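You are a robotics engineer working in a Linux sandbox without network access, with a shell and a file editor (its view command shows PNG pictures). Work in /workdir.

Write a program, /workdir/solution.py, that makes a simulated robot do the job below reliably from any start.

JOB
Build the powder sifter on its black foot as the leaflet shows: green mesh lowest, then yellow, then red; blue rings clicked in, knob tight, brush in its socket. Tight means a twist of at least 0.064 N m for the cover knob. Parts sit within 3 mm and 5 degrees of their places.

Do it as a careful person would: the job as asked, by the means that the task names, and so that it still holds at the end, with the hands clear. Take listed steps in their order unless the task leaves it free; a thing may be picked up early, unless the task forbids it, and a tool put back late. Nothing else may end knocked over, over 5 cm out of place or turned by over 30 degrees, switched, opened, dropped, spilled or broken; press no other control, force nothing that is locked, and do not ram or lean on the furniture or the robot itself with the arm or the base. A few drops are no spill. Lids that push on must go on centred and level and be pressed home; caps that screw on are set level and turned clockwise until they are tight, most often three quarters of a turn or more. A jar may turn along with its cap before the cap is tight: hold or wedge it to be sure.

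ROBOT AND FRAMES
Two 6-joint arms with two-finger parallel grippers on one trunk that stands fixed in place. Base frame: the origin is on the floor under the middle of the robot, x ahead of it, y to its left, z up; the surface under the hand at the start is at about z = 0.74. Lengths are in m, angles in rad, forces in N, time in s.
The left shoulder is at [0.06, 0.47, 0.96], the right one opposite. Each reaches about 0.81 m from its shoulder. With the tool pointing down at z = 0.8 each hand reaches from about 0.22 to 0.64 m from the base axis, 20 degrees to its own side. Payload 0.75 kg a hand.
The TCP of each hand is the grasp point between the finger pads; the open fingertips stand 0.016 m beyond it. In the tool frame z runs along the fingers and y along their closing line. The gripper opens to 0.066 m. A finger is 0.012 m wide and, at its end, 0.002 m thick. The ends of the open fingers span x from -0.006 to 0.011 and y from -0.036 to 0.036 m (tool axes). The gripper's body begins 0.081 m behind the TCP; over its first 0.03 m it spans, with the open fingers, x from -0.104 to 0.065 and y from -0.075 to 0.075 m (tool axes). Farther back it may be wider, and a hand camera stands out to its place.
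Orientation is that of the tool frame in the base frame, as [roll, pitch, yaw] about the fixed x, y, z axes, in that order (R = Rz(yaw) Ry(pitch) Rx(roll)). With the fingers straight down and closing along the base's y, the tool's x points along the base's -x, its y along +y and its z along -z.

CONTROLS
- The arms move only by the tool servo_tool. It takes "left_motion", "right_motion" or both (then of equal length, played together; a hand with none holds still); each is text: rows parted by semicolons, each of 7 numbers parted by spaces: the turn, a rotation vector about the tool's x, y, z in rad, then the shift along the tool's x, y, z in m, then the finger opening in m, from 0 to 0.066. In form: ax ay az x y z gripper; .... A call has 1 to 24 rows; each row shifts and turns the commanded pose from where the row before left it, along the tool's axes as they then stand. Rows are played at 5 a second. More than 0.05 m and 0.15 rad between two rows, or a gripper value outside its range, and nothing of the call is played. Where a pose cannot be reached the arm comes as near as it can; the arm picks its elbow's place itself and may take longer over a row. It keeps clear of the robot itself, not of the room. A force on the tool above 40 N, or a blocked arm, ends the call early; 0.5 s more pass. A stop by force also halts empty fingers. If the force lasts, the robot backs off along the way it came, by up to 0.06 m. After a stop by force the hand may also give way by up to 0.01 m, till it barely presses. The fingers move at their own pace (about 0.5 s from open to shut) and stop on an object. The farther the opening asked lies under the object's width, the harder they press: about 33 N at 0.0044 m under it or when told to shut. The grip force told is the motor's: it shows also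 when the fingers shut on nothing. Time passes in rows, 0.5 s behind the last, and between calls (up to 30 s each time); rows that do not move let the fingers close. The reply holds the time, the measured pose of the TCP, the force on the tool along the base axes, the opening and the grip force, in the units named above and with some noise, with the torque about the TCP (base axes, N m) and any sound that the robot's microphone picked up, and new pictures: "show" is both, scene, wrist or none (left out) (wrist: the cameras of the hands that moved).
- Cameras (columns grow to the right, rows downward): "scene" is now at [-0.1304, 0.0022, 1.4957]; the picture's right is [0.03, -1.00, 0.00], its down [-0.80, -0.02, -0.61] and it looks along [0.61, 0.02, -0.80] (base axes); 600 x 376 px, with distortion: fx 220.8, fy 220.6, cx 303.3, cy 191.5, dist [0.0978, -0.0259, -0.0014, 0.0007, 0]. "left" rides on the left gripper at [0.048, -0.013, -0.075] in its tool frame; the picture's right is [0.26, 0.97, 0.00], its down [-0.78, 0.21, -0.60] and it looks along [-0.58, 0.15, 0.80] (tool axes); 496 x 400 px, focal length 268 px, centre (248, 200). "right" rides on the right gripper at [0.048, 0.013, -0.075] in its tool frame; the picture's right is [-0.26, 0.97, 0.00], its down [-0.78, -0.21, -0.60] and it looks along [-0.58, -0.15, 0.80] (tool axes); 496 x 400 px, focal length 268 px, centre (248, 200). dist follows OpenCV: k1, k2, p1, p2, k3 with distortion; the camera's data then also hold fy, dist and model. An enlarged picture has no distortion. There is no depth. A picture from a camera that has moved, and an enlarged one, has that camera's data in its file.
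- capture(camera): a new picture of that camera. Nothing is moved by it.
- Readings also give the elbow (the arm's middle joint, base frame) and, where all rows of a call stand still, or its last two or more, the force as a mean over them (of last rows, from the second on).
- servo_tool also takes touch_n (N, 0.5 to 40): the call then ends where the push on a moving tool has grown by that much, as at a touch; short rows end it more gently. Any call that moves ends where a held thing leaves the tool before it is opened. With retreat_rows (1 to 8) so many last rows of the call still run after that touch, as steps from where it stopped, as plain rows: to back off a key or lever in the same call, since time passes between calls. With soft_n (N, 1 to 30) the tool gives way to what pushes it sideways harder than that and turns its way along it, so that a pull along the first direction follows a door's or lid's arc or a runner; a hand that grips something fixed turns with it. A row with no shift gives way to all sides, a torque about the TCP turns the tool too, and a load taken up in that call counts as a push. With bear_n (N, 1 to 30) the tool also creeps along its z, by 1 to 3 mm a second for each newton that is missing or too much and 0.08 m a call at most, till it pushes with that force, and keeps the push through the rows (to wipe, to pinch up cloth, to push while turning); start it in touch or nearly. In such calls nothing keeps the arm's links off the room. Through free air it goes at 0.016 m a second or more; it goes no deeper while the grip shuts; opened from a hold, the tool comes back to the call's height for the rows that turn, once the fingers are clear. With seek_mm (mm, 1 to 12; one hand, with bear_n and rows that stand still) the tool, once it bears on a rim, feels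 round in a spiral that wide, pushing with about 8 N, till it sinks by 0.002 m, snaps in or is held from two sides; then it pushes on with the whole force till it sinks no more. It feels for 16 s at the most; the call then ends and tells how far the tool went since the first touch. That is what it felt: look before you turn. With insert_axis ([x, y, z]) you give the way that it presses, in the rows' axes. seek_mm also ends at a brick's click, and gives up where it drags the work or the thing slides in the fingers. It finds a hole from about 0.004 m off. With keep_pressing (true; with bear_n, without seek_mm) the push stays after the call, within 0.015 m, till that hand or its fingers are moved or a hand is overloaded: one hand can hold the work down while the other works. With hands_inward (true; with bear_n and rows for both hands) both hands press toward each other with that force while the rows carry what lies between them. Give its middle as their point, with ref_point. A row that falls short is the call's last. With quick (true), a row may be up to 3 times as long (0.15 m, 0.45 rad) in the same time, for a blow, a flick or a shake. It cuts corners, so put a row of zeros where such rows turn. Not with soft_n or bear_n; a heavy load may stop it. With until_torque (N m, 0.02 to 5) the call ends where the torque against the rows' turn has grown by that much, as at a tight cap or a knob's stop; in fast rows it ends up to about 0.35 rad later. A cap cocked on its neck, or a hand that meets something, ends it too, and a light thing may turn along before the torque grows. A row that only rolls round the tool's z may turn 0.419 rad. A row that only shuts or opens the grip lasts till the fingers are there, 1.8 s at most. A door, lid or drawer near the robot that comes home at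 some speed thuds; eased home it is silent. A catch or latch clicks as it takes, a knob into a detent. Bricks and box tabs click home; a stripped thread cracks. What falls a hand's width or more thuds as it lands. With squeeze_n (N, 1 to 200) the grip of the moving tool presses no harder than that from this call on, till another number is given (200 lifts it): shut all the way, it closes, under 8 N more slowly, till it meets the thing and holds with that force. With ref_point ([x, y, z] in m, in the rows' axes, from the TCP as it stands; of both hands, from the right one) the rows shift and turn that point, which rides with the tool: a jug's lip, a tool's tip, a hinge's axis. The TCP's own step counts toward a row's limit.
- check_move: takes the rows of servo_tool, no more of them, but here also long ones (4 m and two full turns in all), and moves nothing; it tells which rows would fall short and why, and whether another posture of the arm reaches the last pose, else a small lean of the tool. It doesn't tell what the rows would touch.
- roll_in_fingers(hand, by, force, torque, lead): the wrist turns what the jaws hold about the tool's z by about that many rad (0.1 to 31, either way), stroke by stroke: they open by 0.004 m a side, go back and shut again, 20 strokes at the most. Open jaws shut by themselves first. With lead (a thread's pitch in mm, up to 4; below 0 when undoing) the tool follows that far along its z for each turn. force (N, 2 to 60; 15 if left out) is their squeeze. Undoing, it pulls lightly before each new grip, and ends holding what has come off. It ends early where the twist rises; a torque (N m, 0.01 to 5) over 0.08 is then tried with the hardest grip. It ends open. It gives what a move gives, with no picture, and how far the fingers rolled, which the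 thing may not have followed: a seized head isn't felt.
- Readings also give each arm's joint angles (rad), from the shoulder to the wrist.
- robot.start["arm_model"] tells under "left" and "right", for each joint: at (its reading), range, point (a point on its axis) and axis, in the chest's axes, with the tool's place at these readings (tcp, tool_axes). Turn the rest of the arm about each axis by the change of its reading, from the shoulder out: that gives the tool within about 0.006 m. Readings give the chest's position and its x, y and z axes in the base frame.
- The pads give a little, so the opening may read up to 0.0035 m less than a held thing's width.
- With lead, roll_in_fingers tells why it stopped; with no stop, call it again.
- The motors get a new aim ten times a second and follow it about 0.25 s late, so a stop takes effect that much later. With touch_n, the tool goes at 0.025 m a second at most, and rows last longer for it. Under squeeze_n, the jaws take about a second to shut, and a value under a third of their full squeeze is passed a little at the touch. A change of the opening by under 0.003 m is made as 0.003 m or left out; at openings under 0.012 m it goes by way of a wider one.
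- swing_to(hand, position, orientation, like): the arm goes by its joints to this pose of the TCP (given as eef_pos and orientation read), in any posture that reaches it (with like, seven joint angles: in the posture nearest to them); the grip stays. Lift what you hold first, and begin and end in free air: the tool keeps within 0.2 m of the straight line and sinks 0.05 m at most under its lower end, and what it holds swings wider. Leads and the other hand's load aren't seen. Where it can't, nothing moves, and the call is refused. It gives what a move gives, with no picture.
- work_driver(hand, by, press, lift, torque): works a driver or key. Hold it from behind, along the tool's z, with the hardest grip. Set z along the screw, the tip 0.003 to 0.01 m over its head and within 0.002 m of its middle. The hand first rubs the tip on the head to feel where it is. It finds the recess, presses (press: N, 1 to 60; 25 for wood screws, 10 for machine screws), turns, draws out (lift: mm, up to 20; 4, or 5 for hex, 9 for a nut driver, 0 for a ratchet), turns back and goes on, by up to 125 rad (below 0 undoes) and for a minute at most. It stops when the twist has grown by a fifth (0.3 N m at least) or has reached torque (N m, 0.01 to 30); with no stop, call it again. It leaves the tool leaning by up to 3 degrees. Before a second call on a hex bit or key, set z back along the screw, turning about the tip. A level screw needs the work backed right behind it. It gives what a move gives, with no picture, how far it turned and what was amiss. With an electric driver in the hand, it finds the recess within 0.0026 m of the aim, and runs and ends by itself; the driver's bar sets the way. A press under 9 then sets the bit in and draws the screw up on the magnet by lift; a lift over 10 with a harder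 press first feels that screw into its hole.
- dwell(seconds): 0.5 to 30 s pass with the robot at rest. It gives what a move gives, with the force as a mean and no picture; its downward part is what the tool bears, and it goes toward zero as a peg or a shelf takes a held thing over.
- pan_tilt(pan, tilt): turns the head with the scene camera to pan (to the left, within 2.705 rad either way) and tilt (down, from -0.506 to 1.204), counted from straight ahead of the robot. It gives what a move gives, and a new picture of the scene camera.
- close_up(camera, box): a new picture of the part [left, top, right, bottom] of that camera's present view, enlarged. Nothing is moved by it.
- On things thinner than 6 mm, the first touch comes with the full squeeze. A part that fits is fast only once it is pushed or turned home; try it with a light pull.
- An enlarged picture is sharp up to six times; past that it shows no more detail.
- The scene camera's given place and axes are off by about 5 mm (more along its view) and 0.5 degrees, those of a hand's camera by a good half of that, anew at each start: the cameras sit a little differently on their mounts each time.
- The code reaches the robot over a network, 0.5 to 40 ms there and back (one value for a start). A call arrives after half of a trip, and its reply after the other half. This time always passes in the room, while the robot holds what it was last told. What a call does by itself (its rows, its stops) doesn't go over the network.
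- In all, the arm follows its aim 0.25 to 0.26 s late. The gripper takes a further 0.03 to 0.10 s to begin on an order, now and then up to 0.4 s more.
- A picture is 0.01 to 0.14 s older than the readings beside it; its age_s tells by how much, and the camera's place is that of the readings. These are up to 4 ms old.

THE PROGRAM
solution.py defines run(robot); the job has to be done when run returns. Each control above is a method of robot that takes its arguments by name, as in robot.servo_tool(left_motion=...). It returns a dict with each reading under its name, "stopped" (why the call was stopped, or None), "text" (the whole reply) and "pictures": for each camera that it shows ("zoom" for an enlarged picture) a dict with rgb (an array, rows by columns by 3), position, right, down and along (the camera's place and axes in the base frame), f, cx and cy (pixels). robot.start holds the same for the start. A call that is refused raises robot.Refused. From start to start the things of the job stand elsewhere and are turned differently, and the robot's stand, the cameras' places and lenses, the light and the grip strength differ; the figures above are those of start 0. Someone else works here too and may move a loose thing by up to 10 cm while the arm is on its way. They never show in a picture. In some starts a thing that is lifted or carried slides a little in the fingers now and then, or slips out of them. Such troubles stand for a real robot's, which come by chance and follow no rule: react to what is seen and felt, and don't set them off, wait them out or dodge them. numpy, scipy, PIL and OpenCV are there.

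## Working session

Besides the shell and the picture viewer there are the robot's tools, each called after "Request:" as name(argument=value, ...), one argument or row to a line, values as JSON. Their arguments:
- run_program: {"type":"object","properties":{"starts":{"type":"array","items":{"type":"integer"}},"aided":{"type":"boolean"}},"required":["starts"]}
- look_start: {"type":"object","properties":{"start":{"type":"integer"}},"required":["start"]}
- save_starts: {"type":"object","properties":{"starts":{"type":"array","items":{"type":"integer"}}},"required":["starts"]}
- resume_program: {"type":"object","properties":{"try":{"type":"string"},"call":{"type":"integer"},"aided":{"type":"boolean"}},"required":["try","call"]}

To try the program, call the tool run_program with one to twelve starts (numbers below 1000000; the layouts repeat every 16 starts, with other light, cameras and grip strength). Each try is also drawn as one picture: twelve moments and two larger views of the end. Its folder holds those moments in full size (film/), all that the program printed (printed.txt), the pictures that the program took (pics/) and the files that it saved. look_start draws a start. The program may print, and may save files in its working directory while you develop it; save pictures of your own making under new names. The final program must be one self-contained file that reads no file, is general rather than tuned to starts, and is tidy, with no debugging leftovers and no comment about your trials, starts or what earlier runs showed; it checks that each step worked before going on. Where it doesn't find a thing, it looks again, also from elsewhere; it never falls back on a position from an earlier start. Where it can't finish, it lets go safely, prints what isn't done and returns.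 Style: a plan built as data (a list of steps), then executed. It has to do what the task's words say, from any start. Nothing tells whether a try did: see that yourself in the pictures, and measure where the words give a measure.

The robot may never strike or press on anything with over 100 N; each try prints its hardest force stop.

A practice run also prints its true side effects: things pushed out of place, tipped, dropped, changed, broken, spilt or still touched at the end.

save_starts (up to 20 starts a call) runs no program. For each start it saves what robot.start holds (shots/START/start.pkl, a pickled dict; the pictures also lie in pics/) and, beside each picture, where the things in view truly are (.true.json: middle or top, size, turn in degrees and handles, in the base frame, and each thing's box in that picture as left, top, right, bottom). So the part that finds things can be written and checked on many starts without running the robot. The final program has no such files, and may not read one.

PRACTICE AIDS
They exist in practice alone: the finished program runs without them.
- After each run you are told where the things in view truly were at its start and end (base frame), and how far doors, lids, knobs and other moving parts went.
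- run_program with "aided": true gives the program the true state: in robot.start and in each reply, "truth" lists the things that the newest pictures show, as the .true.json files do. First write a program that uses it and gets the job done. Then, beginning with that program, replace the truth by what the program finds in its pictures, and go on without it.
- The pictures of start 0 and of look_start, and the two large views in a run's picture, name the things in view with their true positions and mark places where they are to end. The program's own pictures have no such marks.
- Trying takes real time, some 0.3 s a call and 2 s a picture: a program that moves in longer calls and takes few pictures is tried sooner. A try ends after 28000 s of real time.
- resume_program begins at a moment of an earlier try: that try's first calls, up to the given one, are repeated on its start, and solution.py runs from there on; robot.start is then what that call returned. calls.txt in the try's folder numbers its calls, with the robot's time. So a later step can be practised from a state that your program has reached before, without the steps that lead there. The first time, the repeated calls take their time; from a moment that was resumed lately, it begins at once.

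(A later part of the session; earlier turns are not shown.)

```bash
cd /workdir/dev; cat src/c_vision.py
```

```text
# ------------------------------------------------------------------ vision

class View:
    """A picture with its camera, whose x runs right, y down and z along the line of sight."""

    def __init__(self, picture):
        self.rgb = picture['rgb']
        self.size = np.array(self.rgb.shape[1::-1])
        axes = np.column_stack([picture[k] for k in ('right', 'down', 'along')])
        self.pose = Pose(picture['position'], Rotation.from_matrix(axes).as_matrix())
        self.f = np.array([picture['f'], picture.get('fy', picture['f'])])
        self.centre = np.array([picture['cx'], picture['cy']]) - 0.5
        self.dist = np.array(picture.get('dist', np.zeros(5)), float)
        self.blinds = []

    @cached_property
    def tones(self):
        """The picture in square-root brightness, which evens out the grain."""
        return cv2.GaussianBlur(np.sqrt(self.rgb.astype(np.float32) / 255), (0, 0), 0.7)

    @cached_property
    def grain(self):
        return np.percentile(np.linalg.norm(self.tones[::3, 2:] - self.tones[::3, :-2], axis=-1), 40) / 2

    def within(self, frame):
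        """The same view, with its places told in another frame."""
        view, change = copy.copy(self), frame.inverse()
        view.pose, view.blinds = change * self.pose, [(shape, change * pose) for shape, pose in self.blinds]
        return view

    def project(self, points):
        local = self.pose.into(points)
        xy = local[..., :2] / np.maximum(local[..., 2:], 1e-3)
        if self.dist.any():
            k1, k2, p1, p2, k3 = self.dist
            x, y = xy[..., 0], xy[..., 1]
            r2 = np.minimum(x * x + y * y, 2.6)
            gain = 1 + r2 * (k1 + r2 * (k2 + r2 * k3))
            xy = np.stack([x * gain + 2 * p1 * x * y + p2 * (r2 + 2 * x * x),
                           y * gain + p1 * (r2 + 2 * y * y) + 2 * p2 * x * y], -1)
        return xy * self.f + self.centre

    def on_level(self, pixel, z):
        """The point at height z that shows at the pixel; for pictures with no distortion."""
        ray = self.pose.R @ np.append((np.asarray(pixel) - self.centre) / self.f, 1.0)
        return self.pose.p + ray * (z - self.pose.p[2]) / ray[2]

    def scale(self, point):
        """Pixels for each metre at the point."""
        return self.f[0] / max(self.pose.into(point)[2], 0.03)

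    def holds(self, pixels, margin=2):
        return np.all((pixels >= margin) & (pixels <= self.size - 1 - margin), axis=-1)


def sample(image, pixels):
    """Values of the image at any array of fractional pixels."""
    flat = pixels.reshape(-1, 2).astype(np.float32)
    padded = np.concatenate([flat, np.zeros((-len(flat) % 1024, 2), np.float32)]).reshape(-1, 1024, 2)
    values = cv2.remap(image, padded, None, cv2.INTER_LINEAR, borderMode=cv2.BORDER_REPLICATE)
    return values.reshape((-1,) + image.shape[2:])[:len(flat)].reshape(pixels.shape[:-1] + image.shape[2:])


def hidden_by(shape, pose, points, eye):
    """Which of the points the shape hides from the eye."""
    start, eye = pose.into(points), pose.into(eye)
    ray = unit(eye - start)
    rise = np.where(abs(ray[:, 2]) < 1e-6, 1e-6, ray[:, 2])
    a = (ray[:, :2] ** 2).sum(1) + 1e-12
    b = (ray[:, :2] * start[:, :2]).sum(1)
    c = (start[:, :2] ** 2).sum(1)
    hidden = np.zeros(len(points), bool)
    for inner, outer, low, high in shape.tubes + np.array([0.25, -0.25, 0.15, -0.15]) * MM:
        ends = np.sort([(low - start[:, 2]) / rise, (high - start[:, 2]) / rise], axis=0)
        first, last = np.maximum(ends[0], 0.6 * MM), ends[1]
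        nearest, at_first, at_last = (a * t * t + 2 * b * t + c
                                      for t in (np.clip(-b / a, first, np.maximum(first, last)), first, last))
        hidden |= (last > first) & (nearest < outer ** 2) & (np.maximum(at_first, at_last) > inner ** 2)
    for faces in shape.hulls:
        at_start, at_eye = start @ faces[:, :3].T + faces[:, 3], faces[:, :3] @ eye + faces[:, 3]
        crossing = at_start / (at_start - at_eye + 1e-12)
        hidden |= (np.where(at_start > at_eye, crossing, 0).max(1, initial=0)
                   < np.where(at_start > at_eye, 1, crossing).min(1, initial=1))
    return hidden


def outline(shape, pose, view, hiders=(), anywhere=False):
    """Points on the edges that the view shows of the shape: places, directions, edge numbers."""
    spacing = max(5.0 / view.scale(pose.p), 0.35 * MM)
    points, ways, numbers = [], [], []
    for number, (r, z) in enumerate(shape.rims):
        angle = np.linspace(0, 2 * np.pi, int(np.clip(2 * np.pi * r / spacing, 16, 130)), endpoint=False)
        cos, sin = np.cos(angle), np.sin(angle)
        points.append(np.column_stack([r * cos, r * sin, z + 0 * cos]))
        ways.append(np.column_stack([-sin, cos, 0 * cos]))
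        numbers.append(np.full(len(angle), number))
    eye = pose.into(view.pose.p)
    for number, (r, low, high) in enumerate(shape.walls, len(shape.rims)):
        if norm(eye[:2]) > 1.1 * r:
            z = np.linspace(low, high, int(np.clip((high - low) / spacing, 2, 24)) + 2)[1:-1]
            for side in (-1, 1):
                points.append(r * heading(azimuth_of(eye) + side * np.arccos(r / norm(eye[:2]))) + z[:, None] * UP)
                ways.append(np.tile(UP, (len(z), 1)))
                numbers.append(np.full(len(z), number))
    for start, end in shape.lines:
        points.append(np.linspace(start, end, int(np.clip(norm(end - start) / spacing, 4, 30)) + 2)[1:-1])
        ways.append(np.tile(unit(end - start), (len(points[-1]), 1)))
        numbers.append(np.full(len(points[-1]), -1))
    points, ways, numbers = pose.out(np.vstack(points)), np.vstack(ways) @ pose.R.T, np.concatenate(numbers)
    pixels = view.project(points)
    seen = (view.holds(pixels, 3) | anywhere) & (view.pose.into(points)[:, 2] > 0.015)
    for body, place in [(shape, pose), *hiders, *(() if anywhere else view.blinds)]:
        seen &= ~hidden_by(body, place, points, view.pose.p)
    return points[seen], ways[seen], numbers[seen]


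class EdgeSearch:
    """The edges found across a shape's outline, and how a change of pose would shift that outline.

    A change is five numbers: a shift, and turns about the base's x and y through the shape's middle.
    """
    KEPT = 6

    def __init__(self, shape, pose, views, hiders, spread):
        self.middle = pose.raised(shape.middle).p
        self.reach = 4.0
        scans = [self.scan(shape, pose, view, hiders, spread) for view in views]
        self.slopes, self.found, self.strength = (np.vstack(rows) for rows in zip(*scans))

    def scan(self, shape, pose, view, hiders, spread):
        points, ways, numbers = outline(shape, pose, view, hiders)
        if len(points) < 15:
            raise Setback('the %s is out of sight' % shape.name)
        pixels = view.project(points)
        along = unit(view.project(points + 1e-5 * ways) - pixels)
        across = np.column_stack([along[:, 1], -along[:, 0]])
        self.numbers, self.pixels, self.across = numbers, pixels, across  #DBG
        pull = np.column_stack([((view.project(points + 1e-5 * e) - pixels) * across).sum(1) / 1e-5 for e in np.eye(3)])
        slopes = np.hstack([pull, np.cross(points - self.middle, pull)[:, :2]])
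        reach = np.ceil(np.clip(2.2 * np.percentile(np.linalg.norm(slopes * spread, axis=1), 75), 4, 70))
        self.reach = max(self.reach, reach)
        steps = np.arange(-reach - 1, reach + 1.1, 0.5)
        lines = pixels[:, None] + steps[:, None] * across[:, None]
        strips = np.stack([sample(view.tones, lines + t * along[:, None]) for t in (-2.4, -0.8, 0.8, 2.4)])
        rises = strips[:, :, 2:] - strips[:, :, :-2]
        mean = rises.mean(0)
        power = np.linalg.norm(mean, axis=-1)
        clutter = np.linalg.norm(rises - mean, axis=-1).mean(0)
        peak = (power[:, 1:-1] > power[:, :-2]) & (power[:, 1:-1] >= power[:, 2:]) & view.holds(lines[:, 2:-2])
        floor = max(min(2.0 * np.percentile(power, 40), 5.0 * view.grain), 0.003)
        clean = np.maximum(power - 0.7 * clutter - 0.4 * floor, 0)[:, 1:-1]
        strength = np.where(peak, clean / (clean + 1.5 * floor), 0)
        best = np.argsort(-strength, axis=1)[:, :self.KEPT]
        before, at, after = (np.take_along_axis(power, best + k, 1) for k in range(3))
        between = np.clip((before - after) / np.minimum(before - 2 * at + after, -1e-9), -1, 1)
        return slopes, steps[best + 2] + 0.25 * between, np.take_along_axis(strength, best, 1)

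    def agreement(self, changes, blur):
        """For each change and point, the support by the best edge and the pixels that are missing to it."""
        gaps = self.found - (changes @ self.slopes.T)[..., None]
        support = self.strength * np.exp(-0.5 * (gaps / blur) ** 2)
        best = support.argmax(-1)[..., None]
        return np.take_along_axis(support, best, -1)[..., 0], np.take_along_axis(gaps, best, -1)[..., 0]

    def screen(self, changes, blur):
        """The summed support of very many changes, by table."""
        steps = np.arange(-self.reach - 2, self.reach + 2)
        table = (self.strength[..., None] * np.exp(-0.5 * ((self.found[..., None] - steps) / blur) ** 2)).max(1)
        every = slice(None, None, max(1, len(table) // 220))
        index = np.clip(np.rint(changes @ self.slopes[every].T - steps[0]), 0, len(steps) - 1).astype(int)
        return table[every][np.arange(index.shape[1]), index].sum(1)

    def settle(self, changes, blurs, wanted, spread):
        """Draws each change to the edges near it, and weakly to the wanted change."""
        for blur in blurs:
            weights, gaps = self.agreement(changes, blur)
            weights = weights / (2.0 * blur) ** 2
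            normal = (weights[:, None, :] * self.slopes.T) @ self.slopes + np.diag(spread ** -2.0)
            pulls = (weights * gaps) @ self.slopes + (wanted - changes) / spread ** 2
            changes = changes + np.linalg.solve(normal, pulls[..., None])[..., 0]
        return changes, normal


def likely_places(shape, guess, view, reach, count, hiders=()):
    """Poses shifted across the line of sight, by up to reach, at which the outline best meets edges."""
    points, ways, _ = outline(shape, guess, view, hiders, anywhere=True)
    middle = guess.raised(shape.middle).p
    shrink = min(1.0, 1 / (view.scale(middle) * max(0.6 * MM, shape.radius / 45)))
    small = cv2.GaussianBlur(cv2.resize(view.tones, None, fx=shrink, fy=shrink, interpolation=cv2.INTER_AREA), (0, 0), 0.7)
    gx, gy = cv2.Sobel(small, cv2.CV_32F, 1, 0, ksize=1), cv2.Sobel(small, cv2.CV_32F, 0, 1, ksize=1)
    xx, xy, yy = (gx * gx).sum(-1), (gx * gy).sum(-1), (gy * gy).sum(-1)
    norming = xx + yy + 9 * max(np.median(xx + yy), 1e-5)
    span = int(np.ceil(reach * view.scale(middle) * shrink))
    pixels = (view.project(points) + 0.5) * shrink - 0.5
    along = unit(view.project(points + 1e-5 * ways) - view.project(points))
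    pad = span + 1
    first, second = (np.pad(cv2.GaussianBlur(field / norming, (0, 0), 0.8), 2 * pad) for field in (yy - xx, -2 * xy))
    votes = np.zeros((2 * span + 1,) * 2, np.float32)
    for (u, v), (a, b) in zip(np.rint(pixels).astype(int), along):
        if -pad < u < small.shape[1] + pad - 1 and -pad < v < small.shape[0] + pad - 1:
            window = np.s_[v + 2 * pad - span:v + 2 * pad + span + 1, u + 2 * pad - span:u + 2 * pad + span + 1]
            votes += (a * a - b * b) * first[window] + 2 * a * b * second[window]
    tops = np.argwhere(votes == cv2.dilate(votes, np.ones((9, 9), np.uint8)))
    tops = tops[np.argsort(-votes[tuple(tops.T)])[:count]]
    sight = unit(middle - view.pose.p)
    places = []
    for v, u in (tops - span) / shrink:
        shift = view.pose.R @ np.array([u, v, 0]) / view.scale(middle)
        places.append(guess.shifted(shift - sight * (shift @ sight)))
    return places


class Fit:
    """A fitted pose with the share of its outline that edges bear out and its likely error."""

    def __init__(self, pose, score, count, error):
        self.pose, self.score, self.count, self.error = pose, score, count, error


def fit(shape, guess, views, shift, tilt, hiders=()):
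    """Finds the shape in the views near the guess, which may be off by about that shift and tilt."""
    spread = np.concatenate([np.broadcast_to(shift, 3), np.broadcast_to(tilt, 2)]).astype(float)
    random = np.random.default_rng(0)
    first = guess.raised(shape.middle).p
    pose, tolerance = guess, spread
    for round_number in range(4):
        search = EdgeSearch(shape, pose, views, hiders, tolerance)
        wanted = np.concatenate([first - search.middle, swing_between(pose.axis, guess.axis)[:2]])
        changes, coarse = np.zeros((1, 5)), 1.0
        if round_number < 2:
            coarse = max(search.reach / 14, 1.2)
            changes = random.normal(size=(9000, 5)) * tolerance * random.uniform(0.4, 1.15, (9000, 1))
            changes = changes[np.argsort(-search.screen(changes, coarse))[:48]]
            changes[-1] = 0
        changes, normals = search.settle(changes, np.geomspace(coarse * 1.2, 0.6, 10), wanted, spread)
        support = search.agreement(changes, 0.8)[0]
        best = np.argmax(support.sum(1) - 0.6 * (((changes - wanted) / spread) ** 2).sum(1))
        pose = pose.turned(np.append(changes[best, 3:], 0), search.middle).shifted(changes[best, :3])
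        tolerance = np.minimum(spread, np.array([2 * MM] * 3 + [2 * DEG] * 2)) * (1.0 if round_number == 0 else 0.15)
    error = np.sqrt(np.diag(np.linalg.inv(normals[best])))
    result = Fit(pose, float(support[best].mean()), support.shape[1], error)
    result.search = search  #DBG
    record_fit(shape, guess, views[-1], shift, tilt, hiders, result)  #DBG
    return result


def fits_from(guesses, shape, view, shift, tilt, hiders):
    """The fits from those of the guesses that the view shows."""
    fits = []
    for guess in guesses:
        try:
            fits.append(fit(shape, guess, [view], shift, tilt, hiders))
        except Setback:
            continue
    return fits


def find(shape, guess, view, reach, tilt, hiders=()):
    """As fit, for a guess that may be far off."""
    sight = abs(unit(guess.raised(shape.middle).p - view.pose.p))
    shift = min(0.25 * shape.radius, 4 * MM) + sight * min(0.4 * reach, 5 * MM)
    fits = fits_from(likely_places(shape, guess, view, reach, 3), shape, view, shift, tilt, hiders)
    if not fits:
        raise Setback('the %s is out of sight' % shape.name)
    return max(fits, key=lambda found: found.score * np.sqrt(found.count))
```

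```bash
cd /workdir/dev; cat src/d_arm.py
```

```text
# -------------------------------------------------------------------- arms

class Kinematics:
    """An arm with a waist, a shoulder, an elbow and a wrist of three crossing axes."""
    FLANGE = np.array([[0.0, 0, 1], [0, 1, 0], [-1, 0, 0]])

    def __init__(self, model, chest):
        at, points = np.array(model['at']), np.array(model['point']) + chest
        self.shoulder, elbow, wrist = points[[1, 3, 5]]
        self.upper, self.fore = norm(elbow - self.shoulder), norm(wrist - elbow)
        self.tool = norm(np.array(model['tcp']) + chest - wrist)
        self.sense = np.sign(model['axis'][0][2])
        forward = heading(self.sense * at[0])
        self.crank = np.arctan2((elbow - self.shoulder) @ forward, (elbow - self.shoulder)[2]) - at[1]
        self.limits = np.delete(np.array(model['range']), 2, axis=0)

    def forward(self, q):
        waist = about(2, self.sense * q[0])
        fore = waist @ about(1, q[1] + q[2] - np.pi / 2)
        R = fore @ about(0, self.sense * q[3]) @ about(1, q[4]) @ about(0, self.sense * q[5]) @ self.FLANGE
        elbow = self.shoulder + self.upper * (waist @ about(1, q[1] + self.crank))[:, 2]
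        return Pose(elbow + self.fore * fore[:, 0] + self.tool * R[:, 2], R)

    def stretch(self, pose):
        """How much farther the wrist could be from the shoulder."""
        return self.upper + self.fore - norm(pose.p - self.tool * pose.axis - self.shoulder)

    def joints(self, pose, near=None):
        """Joint angles for the pose, with the forearm rolled least or most like near; None if there are none."""
        line = pose.p - self.tool * pose.axis - self.shoulder
        length = norm(line)
        if not 0.1 < length < self.upper + self.fore:
            return None
        drop = np.arctan2(norm(line[:2]), line[2])
        upper = drop - np.arccos((self.upper ** 2 + length ** 2 - self.fore ** 2) / (2 * self.upper * length))
        fore = drop + np.arccos((self.fore ** 2 + length ** 2 - self.upper ** 2) / (2 * self.fore * length))
        m = (about(2, azimuth_of(line)) @ about(1, fore - np.pi / 2)).T @ pose.R @ self.FLANGE.T
        roll, pitch, spin = np.arctan2(m[1, 0], -m[2, 0]), np.arccos(np.clip(m[0, 0], -1, 1)), np.arctan2(m[0, 1], m[0, 2])
        if abs(wrap(roll - (0 if near is None else self.sense * near[3]))) > np.pi / 2:
            roll, pitch, spin = wrap(roll + np.pi), -pitch, wrap(spin + np.pi)
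        q = np.array([self.sense * azimuth_of(line), upper - self.crank, fore - upper + self.crank,
                      self.sense * roll, pitch, self.sense * spin])
        return q if np.all((q > self.limits[:, 0] + 0.03) & (q < self.limits[:, 1] - 0.03)) else None


class Arm:
    """One arm.  It keeps track of its aim, the commanded pose, which the soft joints trail."""
    SLACK = np.array([0.014, 0.045, 0.03, 0.03, 0.03, 0.03])   # joint travel that outruns friction and play
    FRICTION = np.array([0.005, 0.028, 0.018, 0.01, 0.01, 0.01])  # travel of the aim before a joint turns back
    STIFFNESS = np.array([100, 400, 330, 30, 55, 30])           # N m for each rad that a joint trails

    def __init__(self, rig, side):
        self.rig, self.side = rig, side
        self.model = Kinematics(rig.reading['arm_model'][side], np.array(rig.reading['chest position']))
        self.aim = None
        self.opening = WIDE
        self.backwards = np.array([1, -1, -1, 1, 1, 1])     # how the joints turn against a descent
        self.mount = self.pose.inverse() * View(rig.reading['pictures'][side]).pose     # of its camera

    def read(self, name):
        return np.array(self.rig.reading['%s_%s' % (self.side, name)])

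    @property
    def pose(self):
        return Pose(self.read('eef_pos'), Rotation.from_euler('xyz', self.read('orientation')).as_matrix())

    @property
    def joints(self):
        return np.delete(self.read('joint angles'), 2)

    @property
    def width(self):
        return float(self.read('width'))

    def solve(self, pose):
        """Joint angles for the pose in the arm's present posture."""
        q = self.model.joints(pose, self.joints)
        if q is None:
            raise Setback('the %s arm does not reach' % self.side)
        return q

    def against_sag(self, pose):
        """The aim at which the arm comes to rest at about this pose."""
        q = self.model.joints(pose)
        if q is None:
            raise Setback('out of reach')
        return self.model.forward(q - self.sag(q))

    def sag(self, q):
        upper, fore = np.sin(q[1] + self.model.crank), np.sin(q[1] + q[2])
        pose = self.model.forward(q)
        tool = pose.axis @ heading(self.model.sense * q[0])
        return np.array([0, 0.0075 * upper + 0.005 * fore + 0.002 * tool, 0.012 * fore + 0.004 * tool, 0, 0.008 * tool, 0])

    def swing(self, aim, near=None):
        """Goes by the joints to the aim, through free air."""
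        q = self.model.joints(aim, near)
        if q is None:
            raise Setback('out of reach')
        stopped = self.rig.call('swing_to', hand=self.side, position=aim.p.tolist(),
                                orientation=Rotation.from_matrix(aim.R).as_euler('xyz').tolist(),
                                like=np.insert(q, 2, 0).tolist())
        self.aim = self.pose if stopped else aim
        record_arm(self, 'swing')  #DBG
        if stopped:
            raise Setback('the %s arm was stopped on its way' % self.side)

    def rows(self, aims, opening=None):
        """The rows that take the aim through these aims."""
        self.opening = self.opening if opening is None else opening
        steps = [start.inverse() * end for start, end in zip([self.aim] + aims, aims)]
        self.aim = aims[-1]
        return '; '.join(' '.join('%.6f' % v for v in (*rotvec(step.R), *step.p, self.opening)) for step in steps)

    def follow(self, aims, opening=None, **options):
        """Plays one row for each aim; tells whether it ended early."""
        return any(self.rig.move({self: aims[first:first + 24]}, opening, **options) for first in range(0, len(aims), 24))

    def pressing(self, aim, force):
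        """The aim at which fingertips that just touch at the given one press straight down with the force."""
        q = self.solve(aim)
        levers = np.array([self.model.forward(q + 1e-4 * e).out(TIP)[2] - aim.out(TIP)[2] for e in np.eye(6)]) / 1e-4
        return self.model.forward(q - force * levers / self.STIFFNESS)

    def line(self, start, end, step=0.04):
        count = max(norm(end.p - start.p) / step, norm(rotvec(start.R.T @ end.R)) / 0.13, 1)
        return [start.towards(end, share) for share in np.linspace(0, 1, int(np.ceil(count - 1e-6)) + 1)[1:]]

    def glide(self, *aims, step=0.04, opening=None, **options):
        """Goes in straight lines through the aims."""
        path = []
        for start, end in zip((self.aim,) + aims, aims):
            path += self.line(start, end, step)
        if self.follow(path, opening, **options):
            raise Setback('the %s arm was stopped on its way' % self.side)

    def come_down_to(self, aim, up=UP, opening=None):
        """Ends at the aim with every joint having last turned as it does in a descent.

        Friction and play then always lie on the same side, so that small changes of the aim
        are followed exactly, and so is a further descent.
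        """
        now, q = self.solve(self.aim), self.solve(aim)
        rise = self.solve(aim.shifted(0.01 * up)) - q
        self.backwards = np.where(abs(rise) > 0.001, np.sign(rise), self.backwards)
        back = q + self.backwards * self.SLACK
        back[1] = q[1] - self.SLACK[1]
        while (self.model.forward(back).p - aim.p) @ up < 0.02 and back[1] > q[1] - 0.12:
            back[1] -= 0.005
        lifted = self.model.forward(np.where(np.arange(6) == 1, max(back[1], now[1] - 0.03), now))
        high = self.model.forward(back)
        path = self.line(self.aim, lifted, 0.03) + self.line(lifted, high, 0.02) + [high]
        path += [self.model.forward(back + share * (q - back)) for share in (0.14, 0.32, 0.48, 0.61, 0.72, 0.81, 0.88, 0.94, 0.98, 1)]
        if self.follow(path, opening):
            raise Setback('the %s arm was stopped on its way' % self.side)

    def rise(self, by):
        """Goes straight up after a descent: the aim first takes up the friction of each joint."""
        q = self.solve(self.aim)
        taut = self.model.forward(q + np.clip((self.solve(self.aim.shifted(0.01 * unit(by))) - q) / 0.002, -1, 1) * self.FRICTION)
        self.glide(taut, taut.shifted(by), step=0.012)

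    def grip(self, opening, rows=3, **options):
        return self.follow([self.aim] * rows, opening, **options)


class Rig:
    """The robot: its newest readings, its arms and its cameras."""

    def __init__(self, robot):
        self.robot = robot
        self.reading = dict(robot.start)
        self.arms = {side: Arm(self, side) for side in OTHER}
        self.cameras = dict(robot.start['pictures'])

    def call(self, control, **arguments):
        """Uses a control and returns why it was stopped, if it was."""
        try:
            reply = getattr(self.robot, control)(**arguments)
        except self.robot.Refused as refusal:
            raise Refusal('%s was refused: %s' % (control, refusal))
        self.reading.update(reply)
        self.cameras.update(reply['pictures'])
        return reply['stopped']

    def move(self, paths, opening=None, **options):
        """Plays the aims of one or both arms together; returns why that ended early, if it did."""
        before = {arm: (arm.aim, arm.opening) for arm in paths}
        try:
            stopped = self.call('servo_tool', **options,
                                **{arm.side + '_motion': arm.rows(aims, opening) for arm, aims in paths.items()})
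        except Setback:
            for arm in paths:
                arm.aim, arm.opening = before[arm]
            raise
        for arm in paths:
            record_arm(arm, 'servo')  #DBG
            if stopped:
                arm.aim = arm.pose
        return stopped

    def placed(self, camera, view, anchor):
        """Gives a hand camera's view its measured mount, the anchor's correction and the fingers as blinds."""
        arm = self.arms.get(camera)
        if arm:
            tool = anchor * arm.pose
            view.pose = tool * arm.mount
            view.blinds = [(NOTHING.in_fingers(HERE, arm.width), tool)]
        return view

    def look(self, camera, points=None, anchor=HERE):
        """A new picture, enlarged to just hold the points if there are any."""
        whole = self.placed(camera, View(self.cameras[camera]), anchor)
        zoom = 1.0
        if points is not None:
            pixels = np.clip(whole.project(np.asarray(points)), 0, whole.size)
            zoom = min(1 / max((np.ptp(pixels, axis=0) / whole.size).max(), 1e-3), 6.0)
        if zoom < 1.15:
            self.call('capture', camera=camera)
        else:
            half = whole.size / zoom / 2
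            middle = np.clip((pixels.min(0) + pixels.max(0)) / 2, half, whole.size - half)
            self.call('close_up', camera=camera, box=np.concatenate([middle - half, middle + half]).round(1).tolist())
        view = self.placed(camera, View(self.cameras[camera if zoom < 1.15 else 'zoom']), anchor)
        record_view(self, camera, view)  #DBG
        return view

    def panorama(self):
        """The whole work area, put together from enlarged pictures of the scene camera."""
        self.call('pan_tilt', pan=0.0, tilt=0.9)
        picture = dict(self.cameras['scene'], rgb=np.zeros((720, 2200, 3), np.uint8), f=1150, fy=1150, cx=1100, cy=330,
                       dist=np.zeros(5))
        whole = View(picture)
        for left in range(0, 2200, 550):
            for top in (0, 360):
                tile = self.look('scene', [whole.on_level((left + u, top + v), TABLE) for u in (-6, 556) for v in (-6, 366)])
                scale = whole.f / tile.f
                warp = np.column_stack([np.diag(scale), whole.centre - scale * tile.centre - (left, top)])
                whole.rgb[top:top + 360, left:left + 550] = cv2.warpAffine(
                    tile.rgb, warp, (550, 360), flags=cv2.INTER_CUBIC, borderMode=cv2.BORDER_REPLICATE)
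        record_view(self, 'scene', whole)  #DBG
        return whole

    def measure_mount(self, arm):
        """Corrects the place of a hand's camera by where it sees its own fingertips."""
        view = self.look(arm.side, around(arm.pose, 0.045, -0.012, 0.022))
        view.blinds = []
        found = fit(fingertips(arm.width), arm.pose, [view], 2.5 * MM, 0.2 * DEG)
        log('mount', arm.side, arm.pose.into(found.pose.p) * 1e3, found.score)  #DBG
        if found.score > 0.45:
            arm.mount = found.pose.inverse() * view.pose


def around(pose, radius, low=0.0, high=0.0):
    """Points that enclose a cylinder about the pose's axis."""
    return pose.out([radius * heading(a) + z * UP for a in np.arange(12) * np.pi / 6 for z in (low, high)])
```

```bash
cd /workdir/dev; cat src/e_room.py src/f_survey.py
```

```text
# -------------------------------------------------------------------- room

class Thing:
    """A part in the room."""

    def __init__(self, shape, pose, colour=None):
        self.shape, self.pose, self.kind = shape, pose, (shape, colour)

    @property
    def middle(self):
        return self.pose.raised(self.shape.middle).p

    def cylinders(self):
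        """Upright cylinders (x, y, radius, top) that hold it."""
        radius, top = self.shape.bulk.T
        ends = self.pose.out(top[:, None] * UP)
        rows = np.column_stack([ends[:, :2], radius, ends[:, 2] + radius * np.sin(self.pose.tilt)])
        if self.pose.tilt > 30 * DEG:
            rows = np.vstack([rows, [*self.pose.p[:2], radius.max(), self.pose.p[2] + radius.max()]])
        return rows


class Space:
    """The free space over the board between some things, with the leaflet behind."""

    def __init__(self, things, feet):
        self.cylinders = np.vstack([[0, 0, 0, 0]] + [thing.cylinders() for thing in things])
        self.back = min([foot.pose.p[0] + LEAFLET for foot in feet], default=np.inf)

    def gaps(self, points):
        """How far each point is from the nearest thing."""
        x, y, radius, top = self.cylinders.T
        beside = np.hypot(points[:, :1] - x, points[:, 1:2] - y) - radius
        above = points[:, 2:] - top
        gaps = np.where((beside > 0) & (above > 0), np.hypot(beside, above), np.maximum(beside, above))
        return np.minimum(gaps.min(1), self.back - points[:, 0])

    def clearance(self, pose, body, resting=None):
        """The least room left round a hand's body, allowing for errors that grow with the way from its tip.

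        The fingers may come as low as they need next to a resting part that they are to take.
        """
        points = pose.out(body)
        heights = points[:, 2] - BOARD
        if resting is not None:
            local = resting.into(points)
            near = np.hypot(local[:, 0], local[:, 1]) < 0.07
            heights = np.where(near, np.minimum(local[:, 2], points[:, 2] - TABLE) + 0.012, heights)
        return float((np.minimum(self.gaps(points), heights) - 0.05 * np.linalg.norm(body - TIP, axis=1)).min())


def distance_between(first, second):
    return float(cdist(first, second).min())


def strain(arm, pose, near=None):
    """How ill the pose suits the arm's joints: 0 if well, endless if not at all."""
    q = arm.model.joints(pose, near)
    if q is None:
        return np.inf
    margins = np.array([(arm.model.stretch(pose) - 0.012) / 0.025, (abs(q[4]) - 0.17) / 0.3,
                        (2.8 - abs(q[5])) / 0.4, (2.85 - q[2]) / 0.3])
    return np.inf if margins.min() < 0 else float(3 * (np.maximum(1 - margins, 0) ** 2).sum())


def crowding(clearance, least=0.002, ample=0.02):
    return np.inf if clearance < least else 4 * max((ample - clearance) / (ample - least), 0) ** 2


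def viewing_pose(arm, target, azimuth, lean, distance):
    """The tool's pose that shows the target at that distance, midway in front of the fingertips."""
    R = tool_axes(azimuth, lean)
    sight = unit([-np.tan(OFF_AXIS), -arm.mount.p[1] / 0.1, 1])
    return Pose(target - R @ (arm.mount.p + distance * sight), R)


def parking_pose(arm):
    """Where a hand is out of the way of the other, and of the scene camera."""
    return Pose([0.36, arm.model.shoulder[1], 1.12], tool_axes(0, 30 * DEG))


def lookouts(arm, foot):
    """Poses from which a hand's camera sees its half of the board, from several sides."""
    side = np.sign(arm.model.shoulder[1])
    for x, y, swerve in ((0.03, 0.38, 0), (-0.1, 0.33, -40), (0.03, 0.12, 0), (-0.12, 0.08, 0), (-0.05, 0.52, 0)):
        target = foot + (x, side * y, 0)
        pose = viewing_pose(arm, target, azimuth_of(target - arm.model.shoulder) + side * swerve * DEG, 22 * DEG, 0.36)
        if strain(arm, pose) < np.inf:
            yield pose


def waiting_pose(hover):
    """Where a hand waits with its part, beside the stack and out of the other's sight line."""
    pose = hover.shifted(-0.12 * unit(hover.R[:, 2] * [1, 1, 0] + hover.R[:, 0] * [-0.3, -0.3, 0]))
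    return pose.shifted(UP * max(0.01, 0.87 - pose.p[2]))


# ---------------------------------------------------------------- planning

AZIMUTHS = np.arange(-100, 101, 10) * DEG       # of the tool's lean, from the line out of the shoulder
LEANS = np.array([0, 12, 22, 30, 36, 41, 46]) * DEG
OFF_AXIS = 18 * DEG                             # of a hand camera's sight line, from the tool's axis
HOVER = 0.035                                   # over first touch, till the part has been seen there


def headings(arm, point):
    return azimuth_of(point - arm.model.shoulder) + AZIMUTHS


def poses_along(arm, stops):
    """The tool's poses as the arm swings through the stops (pose, joint angles near those wanted)."""
    joints = [arm.joints] + [arm.model.joints(*stop) for stop in stops]
    return [arm.model.forward(q) for a, b in zip(joints, joints[1:])
            for q in np.linspace(a, b, int(abs(b - a).max() / 0.08) + 3)]


def route(arm, aim, body, space):
    """The stops of the lowest way to the aim that keeps the hand's body clear."""
    def over(pose, q, height):
        inward = unit((arm.model.shoulder - pose.p) * [1, 1, 0])
        highs = [pose.shifted(UP * (height - pose.p[2]) + pull * inward) for pull in np.arange(0, 0.12, 0.02)]
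        return [(high, q) for high in highs if pose.p[2] < height - 0.02 and arm.model.joints(high, q) is not None][:1]

    end = arm.model.joints(aim)
    if end is None:
        raise Setback('out of reach')
    detours = [[]]
    for height in (0.88, 0.94, 1.0, 1.07):
        first, last = over(arm.pose, arm.joints, height), over(aim, end, height)
        detours += [first, last, first + last]
    wanted = min([0.025] + [space.clearance(pose, body) - 0.004 for pose in (arm.pose, aim)])
    options = []
    for detour in sorted(detours, key=len):
        stops = detour + [(aim, end)]
        options.append((min(space.clearance(pose, body) for pose in poses_along(arm, stops)), stops))
        if options[-1][0] >= wanted:
            break
    if max(o[0] for o in options) < wanted: log('   TIGHT route', arm.side, 'clear %.0f wanted %.0f' % (max(o[0] for o in options) * 1e3, wanted * 1e3))  #DBG
    return max(options, key=lambda option: option[0])[1]


def best_pick(arm, thing, lean, side, space):
    """The cost and the grasp of the best way to take the thing."""
    body = hand_points(thing.shape.opening)
    options = [(np.inf, None)]
    for azimuth in headings(arm, thing.middle):
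        grasp = Grasp(thing.shape, azimuth, lean, side)
        tool = thing.pose * grasp.tool
        cost = strain(arm, tool)
        if cost < np.inf:
            cost = max(cost, strain(arm, tool.shifted(0.045 * UP), arm.model.joints(tool)))
        if cost < np.inf:
            options.append((cost + crowding(space.clearance(tool, body, thing.pose)), grasp))
    return min(options, key=lambda option: option[0])


def best_put(arm, shape, seat, rise, lean, side, space):
    """The cost and the grasp, turned about the part's axis, of the best way to lower it by rise on its seat."""
    body = hand_points(shape.opening)
    options = [(np.inf, None)]
    for azimuth, swerve in zip(headings(arm, seat.p), AZIMUTHS):
        grasp = Grasp(shape, azimuth, lean, side)
        tool = seat * grasp.tool
        cost = max(strain(arm, tool), strain(arm, tool.shifted(rise * UP)))
        if cost < np.inf:
            options.append((cost + 0.5 * abs(swerve) + crowding(space.clearance(tool, body, seat), 0.006), grasp))
    return min(options, key=lambda option: option[0])


def best_view(arm, thing, tool, space):
    """The pose from which a hand looks at a thing before it takes it with the tool at that pose."""
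    body = hand_points(WIDE)
    distance = 0.15 + thing.shape.radius + thing.shape.height / 3
    options = []
    for azimuth in headings(arm, thing.middle):
        for lean in np.arange(0, 55, 8) * DEG:
            pose = viewing_pose(arm, thing.middle, azimuth, lean, distance)
            cost = strain(arm, pose)
            if cost < np.inf:
                cost += 3 * norm(rotvec(tool.R.T @ pose.R)) + 4 * max(lean - 25 * DEG, 0)
                options.append((cost + crowding(space.clearance(pose, body), 0.01, 0.03), pose))
    cost, pose = min(options, key=lambda option: option[0], default=(np.inf, None))
    if cost == np.inf:
        raise Setback('there is no place to look at the %s from' % thing.shape.name)
    return pose


def best_post(eye, target, space, others):
    """The best pose from which a hand can watch the target, given the points that the other hand will take up."""
    body = hand_points(WIDE)
    options = []
    for azimuth, swerve in zip(headings(eye, target), AZIMUTHS):
        for lean, distance in ((37 * DEG, 0.25), (37 * DEG, 0.29), (27 * DEG, 0.27)):
            post = viewing_pose(eye, target, azimuth, lean, distance)
            if eye.model.joints(post) is None or eye.model.stretch(post) < 0.01:
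                continue
            line = np.linspace(post.out(eye.mount.p), target, 12)[:8]
            cost = (crowding(space.clearance(post, body), 0.015, 0.04) + crowding(space.gaps(line).min(), 0.0, 0.03)
                    + crowding(distance_between(post.out(body), others), 0.06, 0.1)
                    + crowding(distance_between(line, others), 0.02, 0.06))
            options.append((cost + 0.7 * abs(swerve) + 20 * distance - 3 * lean, post))
    cost, post = min(options, key=lambda option: option[0], default=(np.inf, None))
    if cost == np.inf:
        raise Setback('there is no place to watch from')
    return post


def best_press(arm, point, inward, space, others):
    """The best pose in which shut fingertips press on a point of a rim, heading about inward."""
    body = hand_points(0.0)
    options = []
    for swerve in np.arange(-50, 51, 10) * DEG:
        for lean in np.arange(30, 61, 6) * DEG:
            R = tool_axes(inward + swerve, lean)
            pose = Pose(point - R @ HEEL, R)
            cost = max(strain(arm, pose), strain(arm, pose.shifted(0.03 * UP)))
            if cost < np.inf:
                cost += crowding(space.clearance(pose, body), 0.005) + 1.5 * abs(swerve) + lean
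                options.append((cost + crowding(distance_between(pose.out(body), others), 0.025, 0.08), pose))
    cost, pose = min(options, key=lambda option: option[0], default=(np.inf, None))
    if cost == np.inf:
        raise Setback('there is no way to press with both hands')
    return pose


# ------------------------------------------------------------------ survey

class Chart:
    """A view laid out on a level plane, without the leaflet and what the known things, the foot first, cover."""
    CORNER, CELL, CELLS = np.array([0.14, -0.72]), 1.5 * MM, (460, 920)
    CHANNELS = {'red': ([0], [1, 2]), 'green': ([1], [0, 2]), 'blue': ([2], [0, 1]), 'yellow': ([0, 1], [2])}

    def __init__(self, view, level, known):
        self.places = np.dstack([np.moveaxis(np.indices(self.CELLS), 0, -1) * self.CELL + self.CORNER,
                                 np.full(self.CELLS, level)])
        pixels = view.project(self.places)
        self.rgb = sample(cv2.GaussianBlur(view.rgb.astype(np.float32), (0, 0), 0.8), pixels)
        shown = np.ones(view.rgb.shape[:2], np.float32)
        for thing in known:
            corners = view.project(around(thing.pose, 1.04 * thing.shape.radius + 2 * MM, 0, thing.shape.height))
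            cv2.fillConvexPoly(shown, cv2.convexHull(np.clip(corners, -9999, 9999).astype(np.int32)), 0)
        self.free = sample(shown, pixels) * view.holds(pixels)
        if known:
            offsets = self.places - known[0].pose.p
            self.free[(offsets[..., 0] > LEAFLET) & (abs(offsets[..., 1]) < 0.25)] = 0

    def mean(self, values, inner, outer, wave=np.ones_like):
        """The mean over an annulus about each cell, weighted by a function of the angle."""
        half = int(outer / self.CELL)
        x, y = (np.indices((2 * half + 1,) * 2) - half) * self.CELL
        ring = (np.hypot(x, y) >= inner) & (np.hypot(x, y) <= outer)
        kernel = ring * wave(np.arctan2(y, x)) / ring.sum()
        return cv2.filter2D(np.float32(values * self.free), -1, np.float32(kernel), borderType=cv2.BORDER_CONSTANT)

    def tinted(self, colour, inner, outer):
        strong, weak = self.CHANNELS[colour]
        tint = (self.rgb[..., strong].min(-1) - self.rgb[..., weak].max(-1)) / (self.rgb.sum(-1) + 25)
        usual = max(np.percentile(tint[self.free > 0], 88), 0)
        return self.mean(np.clip((tint - usual - 0.05) / 0.08, 0, 1), inner, outer)

    def standing_out(self, tones, sign, inner, outer):
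        """How much lighter, or with a negative sign darker, a patch is than what lies round it."""
        usual = cv2.medianBlur(np.uint8(tones), int((3 * outer + 0.03) / self.CELL) | 1)
        contrast = np.clip(3 * (sign * np.log((tones + 10) / (usual + 10.0)) - 0.15), 0, 1)
        return self.mean(contrast, inner, outer) - self.mean(contrast, 1.5 * outer, 1.5 * outer + 0.016)

    def roundness(self, inner, outer):
        across, along = (cv2.Sobel(np.sqrt(self.rgb), cv2.CV_32F, *order) for order in ((0, 1), (1, 0)))
        power = (across ** 2 + along ** 2).sum(-1)
        power += 12 * np.median(power[self.free > 0]) + 1e-6
        return (self.mean((across ** 2 - along ** 2).sum(-1) / power, inner, outer, lambda a: np.cos(2 * a))
                + self.mean(2 * (across * along).sum(-1) / power, inner, outer, lambda a: np.sin(2 * a)))

    def evidence(self, shape, colour):
        """How much each cell looks like the middle of such a part."""
        if shape is MESH:
            return self.tinted(colour, 0.036, 0.05)
        if shape is RING:
            return self.tinted('blue', 0.04, 0.056)
        if shape is BRUSH:
            return self.tinted('red', 0, 0.018)
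        if shape is SWEEPER:
            return self.standing_out(self.rgb.min(-1), 1, 0.006, 0.012) * np.maximum(self.roundness(0.004, 0.015), 0)
        if shape in (FOOT, KNOB):
            return (self.standing_out(self.rgb.max(-1), -1, 0, shape.radius)
                    * np.maximum(self.roundness(0.8 * shape.radius, shape.radius + 0.008), 0))
        return self.roundness(0.04, 0.06)

    def peaks(self, shape, colour, count):
        """The most evident places of such a part, each with its evidence."""
        if self.free.mean() < 0.01:
            return []
        evidence, places = self.evidence(shape, colour), []
        while len(places) < count and evidence.max() > 0.02:
            top = np.unravel_index(evidence.argmax(), evidence.shape)
            places.append((evidence[top], self.places[top]))
            cv2.circle(evidence, (int(top[1]), int(top[0])), int((shape.radius + 0.02) / self.CELL), 0, -1)
        return places


def search(view, kinds, known):
    """Finds in the view what it can of the listed kinds (shape, colour), which may look alike."""
    kinds, options, things = list(kinds), [], []
    hiders = [(thing.shape, thing.pose) for thing in known]
    for shape, colour in dict.fromkeys(kinds):
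        height = {BRUSH: 0.048, MESH: 0.004, COVER: 0.01}.get(shape, min(0.7 * shape.height, 0.018))
        chart = Chart(view, BOARD + height, known)
        spread = np.array([1, 1, 0.5]) * np.clip(0.25 * shape.height + 0.08 * shape.radius, 0.004, 0.01)
        tilt = (0.5 if shape in (FOOT, BRUSH) else 9) * DEG
        count = kinds.count((shape, colour)) if colour else len(kinds) + (2 if shape.radius > 0.03 else 5)
        for weight, place in chart.peaks(shape, colour, count):
            guesses = [Pose(place - height * UP)]
            if shape in (FRAME, PAN):
                guesses += likely_places(shape, guesses[0], view, 0.025, 1)
            for found in fits_from(guesses, shape, view, spread, tilt, hiders):
                log('   option', shape.name, '%.2f' % weight, place[:2], found.pose.p, '%.0f deg %.2f n %d' % (found.pose.tilt / DEG, found.score, found.count))  #DBG
                options.append((weight * (found.score - 0.33) * found.count, Thing(shape, found.pose, colour)))
    for merit, thing in sorted(options, key=lambda option: -option[0]):
        alone = all(norm(thing.middle[:2] - other.middle[:2]) > 0.8 * (thing.shape.radius + other.shape.radius)
                    for other in things)
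        if merit > 0 and alone and thing.kind in kinds:
            kinds.remove(thing.kind)
            things.append(thing)
    return things


def survey(view, kinds, known):
    """As search, for any kinds; the plainest are found first and then no longer mislead."""
    things = []
    for alike in ([MESH], [RING], [BRUSH], [FRAME, PAN, COVER], [KNOB], [SWEEPER]):
        things += search(view, [kind for kind in kinds if kind[0] in alike], known + things)
    return things
```

```bash
cd /workdir/dev; sed -n 1,260p src/g_work.py
```

```text
# ----------------------------------------------------------------- placing

class Hold:
    """A thing in a hand."""

    def __init__(self, arm, thing, grasp):
        self.arm, self.thing = arm, thing
        self.shape = thing.shape.in_fingers(grasp.tool, max(arm.width, thing.shape.thickness - MM))
        self.lean, self.side = grasp.lean, grasp.side
        self.offset = grasp.tool.inverse()      # the part in the tool's frame

    @property
    def pose(self):
        return self.arm.pose * self.offset

    @property
    def firm(self):
        return self.arm.width > 0.5 * MM

    def check(self):
        if not self.firm:
            raise Setback('the %s has slipped out' % self.shape.name)

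    def body(self):
        rings = [around(self.offset, radius, top, top) for radius, top in self.shape.bulk]
        return np.vstack([hand_points(self.arm.width), around(self.offset, self.shape.radius), *rings])


class Eye:
    """A hand's camera, whose pictures an anchor ties to a part of the stack that they show."""

    def __init__(self, rig, side):
        self.rig, self.side = rig, side
        self.anchor = HERE                      # from that hand's readings to the room

    def look(self, margin, *things):
        points = [around(thing.pose, thing.shape.radius + margin, -margin, thing.shape.height + margin) for thing in things]
        return self.rig.look(self.side, np.vstack(points), self.anchor)

    def tie(self, view, thing, found):
        """Moves the anchor, and the view with it, so that the thing is where it was found."""
        if found.score < 0.28:
            raise Setback('the %s is not seen in its place' % thing.shape.name)
        change = thing.pose * Pose.standing(found.pose.p, found.pose.axis).inverse()
        self.anchor, view.pose = change * self.anchor, change * view.pose
        view.blinds = [(shape, change * pose) for shape, pose in view.blinds]

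    def settle_on(self, landmark, base, hiders, reach=0.035):
        """Ties the anchor to a large part, and then to the middle of the base."""
        for reach, tilt in ((reach, 4 * DEG), (0.006, 1 * DEG)):
            view = self.look(reach, landmark)
            self.tie(view, landmark, find(landmark.shape, landmark.pose, view, reach, tilt, apart(hiders, landmark)))
        if base is not landmark:
            view = self.look(0.012, base)
            found = fit(base.shape, base.pose, [view], np.array([3, 3, 0.1]) * MM, 0.05 * DEG, apart(hiders, base))
            self.tie(view, base, found)


def as_hiders(things):
    return [(thing.shape, thing.pose) for thing in things]


def apart(hiders, thing):
    return [(shape, pose) for shape, pose in hiders if pose is not thing.pose]


class Placing:
    """A held part on its way to its seat, seen by the other hand's camera and, if small, by its own too."""

    def __init__(self, step, base, hold, watcher, own, hiders):
        self.step, self.base, self.hold, self.arm = step, base, hold, hold.arm
        self.watcher, self.own, self.hiders = watcher, own, hiders
        self.seat = base.pose.raised(step.seat)
        self.seen = None

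    @property
    def height(self):
        return self.seen.p[2] - self.seat.p[2]

    def see(self):
        """Finds the held part anew; returns the way from it to its seat."""
        hold = self.hold
        hold.check()
        for reach, tilt in ((0.006, 2 * DEG), (0.03, 6 * DEG))[self.seen is None:]:
            found = hold.shape.radius < 0.03 and self.see_twofold(reach, tilt) or self.see_from_aside(reach, tilt)
            if found.score > 0.33:
                break
        if found.score < 0.25:
            raise Setback('the %s is not seen in the fingers' % hold.shape.name)
        hold.offset = (self.own.anchor * self.arm.pose).inverse() * found.pose
        self.seen = found.pose
        log('   gap', (self.seat.p - self.seen.p) * 1e3, 'tilt', self.seen.axis[:2] / DEG, self.arm.read('wrist_force'), 'w %.1f' % (self.arm.width * 1e3))  #DBG
        return self.seat.p - self.seen.p

    def see_from_aside(self, reach, tilt):
        """Finds the part with the watching camera alone, and corrects the holding hand's place by it."""
        held = Thing(self.hold.shape, self.own.anchor * self.hold.pose)
        found = find(held.shape, held.pose, self.watcher.look(reach + 2 * MM, held), reach, tilt, self.hiders)
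        if found.score > 0.33:
            tool = found.pose * self.hold.offset.inverse()
            self.own.anchor = self.own.anchor.shifted(tool.p - (self.own.anchor * self.arm.pose).p)
        return found

    def see_twofold(self, reach, tilt):
        """Finds the part with both cameras, if the holding hand's sees the base."""
        held = Thing(self.hold.shape, self.own.anchor * self.hold.pose)
        view = self.own.look(reach, self.base, held)
        view.blinds.append((self.hold.thing.shape, held.pose))
        try:
            self.own.tie(view, self.base, find(self.base.shape, self.base.pose, view, reach, tilt, apart(self.hiders, self.base)))
        except Setback:
            return None
        view.blinds.pop()
        held.pose = self.own.anchor * self.hold.pose
        views = [self.watcher.look(0.007 + reach / 2, held), view]
        return fit(held.shape, held.pose, views, 2 * MM + reach / 12, 2 * DEG + tilt / 2, self.hiders)

    def shift(self, by):
        """The aim shifted by a vector of the room."""
        return self.arm.aim.shifted(by @ self.own.anchor.R)

    def line_up(self):
        """Brings the part level and true just over its first touch."""
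        step = self.step
        for attempt in range(10):
            miss = self.see() + UP * (step.depth + (4 if attempt else 10) * MM)
            true = norm(miss[:2]) < step.play * (1 + 0.1 * attempt) and self.seen.tilt < step.slant * (1 + 0.05 * attempt)
            if attempt and true and self.height > step.depth:
                return
            aim = self.shift(miss + UP * step.shape.radius * max(np.sin(self.seen.tilt) - 0.1, 0))
            level = swing_between(self.seen.axis, UP) @ self.own.anchor.R
            self.arm.come_down_to(aim.turned(level, (aim * self.hold.offset).p))
        raise Setback('the %s would not line up' % step.name)

    def sink(self, height):
        """Lowers the part to about that height over its seat; tells whether it went there, and stayed level."""
        for _ in range(3):
            before = self.height
            self.arm.glide(self.shift((self.seat.p - self.seen.p) * [0.5, 0.5, 1] + UP * height), step=0.003)
            self.see()
            if self.height < height + 1.2 * MM or self.height > before - 0.5 * MM or self.seen.tilt > 2.5 * self.step.slant:
                break
        return self.height < height + 2 * MM and self.seen.tilt < 2.5 * self.step.slant

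    def lower(self):
        """Lowers the part till little is left of its way, and begins anew if it catches at its first touch."""
        step = self.step
        for _ in range(4):
            self.line_up()
            if self.sink(step.depth - 4 * MM):
                if self.height > step.left + 1.5 * MM:
                    self.sink(step.left)
                return
            self.arm.rise(UP * (step.depth + 0.012 - self.height))
        raise Setback('the %s catches on the %s' % (step.name, self.base.shape.name))


# -------------------------------------------------------------------- work

class Builder:
    """Carries out the steps, and knows what lies about and what has been built."""

    def __init__(self, robot, plan):
        self.rig = Rig(robot)
        self.arms = self.rig.arms
        self.left_to_do = list(plan)
        self.loose, self.built = [], []
        self.hold = None
        self.scene_error = np.zeros(3)                                  # of the scene camera's given place
        self.watchers = {side: Eye(self.rig, side) for side in OTHER}   # of a hand that stands back from the stack
        self.carriers = {side: Eye(self.rig, side) for side in OTHER}   # of a hand that is over it

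    def other(self, arm):
        return self.arms[OTHER[arm.side]]

    def topmost(self, shape):
        return [thing for thing in self.built if thing.shape is shape][-1]

    def seat(self, step):
        return self.topmost(step.base).pose.raised(step.seat)

    # ------------------------------------------------------------ getting about

    def space(self, without=()):
        return Space([thing for thing in self.built + self.loose if thing not in without], self.built[:1])

    def body(self, arm):
        return self.hold.body() if self.hold and self.hold.arm is arm else hand_points(arm.width)

    def park(self, arm):
        if norm(arm.pose.p - parking_pose(arm).p) > 0.04:
            self.swing(arm, parking_pose(arm))

    def swing(self, arm, goal):
        for stop in route(arm, arm.against_sag(goal), self.body(arm), self.space()):
            arm.swing(*stop)

    def travel(self, arm, goal, make_room=True):
        """Swings to the goal, after parking the other arm if it is in the way."""
        other, body = self.other(arm), self.body(arm)
        way = poses_along(arm, route(arm, arm.against_sag(goal), body, self.space()))
        if make_room and min(distance_between(pose.out(body), other.pose.out(self.body(other))) for pose in way) < 0.06:
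            self.park(other)
        try:
            self.swing(arm, goal)
        except Refusal:
            self.park(other)
            self.park(arm)
            self.swing(arm, goal)

    def post(self, arm, target, others):
        """Brings a hand to where it watches the target, clear of those points."""
        self.travel(arm, best_post(arm, target, self.space(), others), make_room=False)
        if arm.opening != WIDE:
            arm.grip(WIDE, 2)
        return self.watchers[arm.side]

    # ------------------------------------------------------------------ finding

    def missing(self):
        kinds = [step.kind for step in self.left_to_do]
        for thing in self.loose + ([self.hold.thing] if self.hold else []):
            kinds.remove(thing.kind)
        return kinds

    def overview(self):
        for arm in self.arms.values():
            self.park(arm)
        view = self.rig.panorama()
        view.pose = view.pose.shifted(-self.scene_error)
        return view

    def get_bearings(self):
        """Finds the foot and the parts with the scene camera, and ties their places to what the hands see."""
        view = self.overview()
        for arm in self.arms.values():
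            self.rig.measure_mount(arm)
        self.built = search(view, [(FOOT, None)], [])
        if not self.built:
            raise Setback('the foot is not to be seen')
        foot = self.built[0]
        sight = foot.pose.p - view.pose.p
        nearer = sight * (BOARD - foot.pose.p[2]) / sight[2]
        foot.pose, view.pose = Pose(foot.pose.p + nearer), view.pose.shifted(nearer)
        self.loose = survey(view, self.missing(), self.built)
        errors, sockets = [], []
        for arm in self.arms.values():
            eye = self.post(arm, foot.middle, self.other(arm).pose.out(hand_points(WIDE)))
            eye.anchor = HERE
            eye.settle_on(foot, foot, [], 0.05)
            errors.append((foot.pose.p - eye.anchor.into(foot.pose.p)) * [1, 1, 0])
            socket = Thing(SOCKET, foot.pose.shifted(SOCKET_ON_FOOT))
            sockets.append(find(SOCKET, socket.pose, eye.look(0.02, socket), 0.02, 0.1 * DEG, as_hiders([foot])))
            self.park(arm)
        way = max(sockets, key=lambda found: found.score).pose.p - foot.pose.p
        log('socket', [(s.pose.p - foot.pose.p) * 1e3 for s in sockets], 'errors', errors)  #DBG
        self.built.append(Thing(SOCKET, foot.pose.shifted(about(2, azimuth_of(-way)) @ SOCKET_ON_FOOT)))
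        error = np.mean(errors, axis=0)
```

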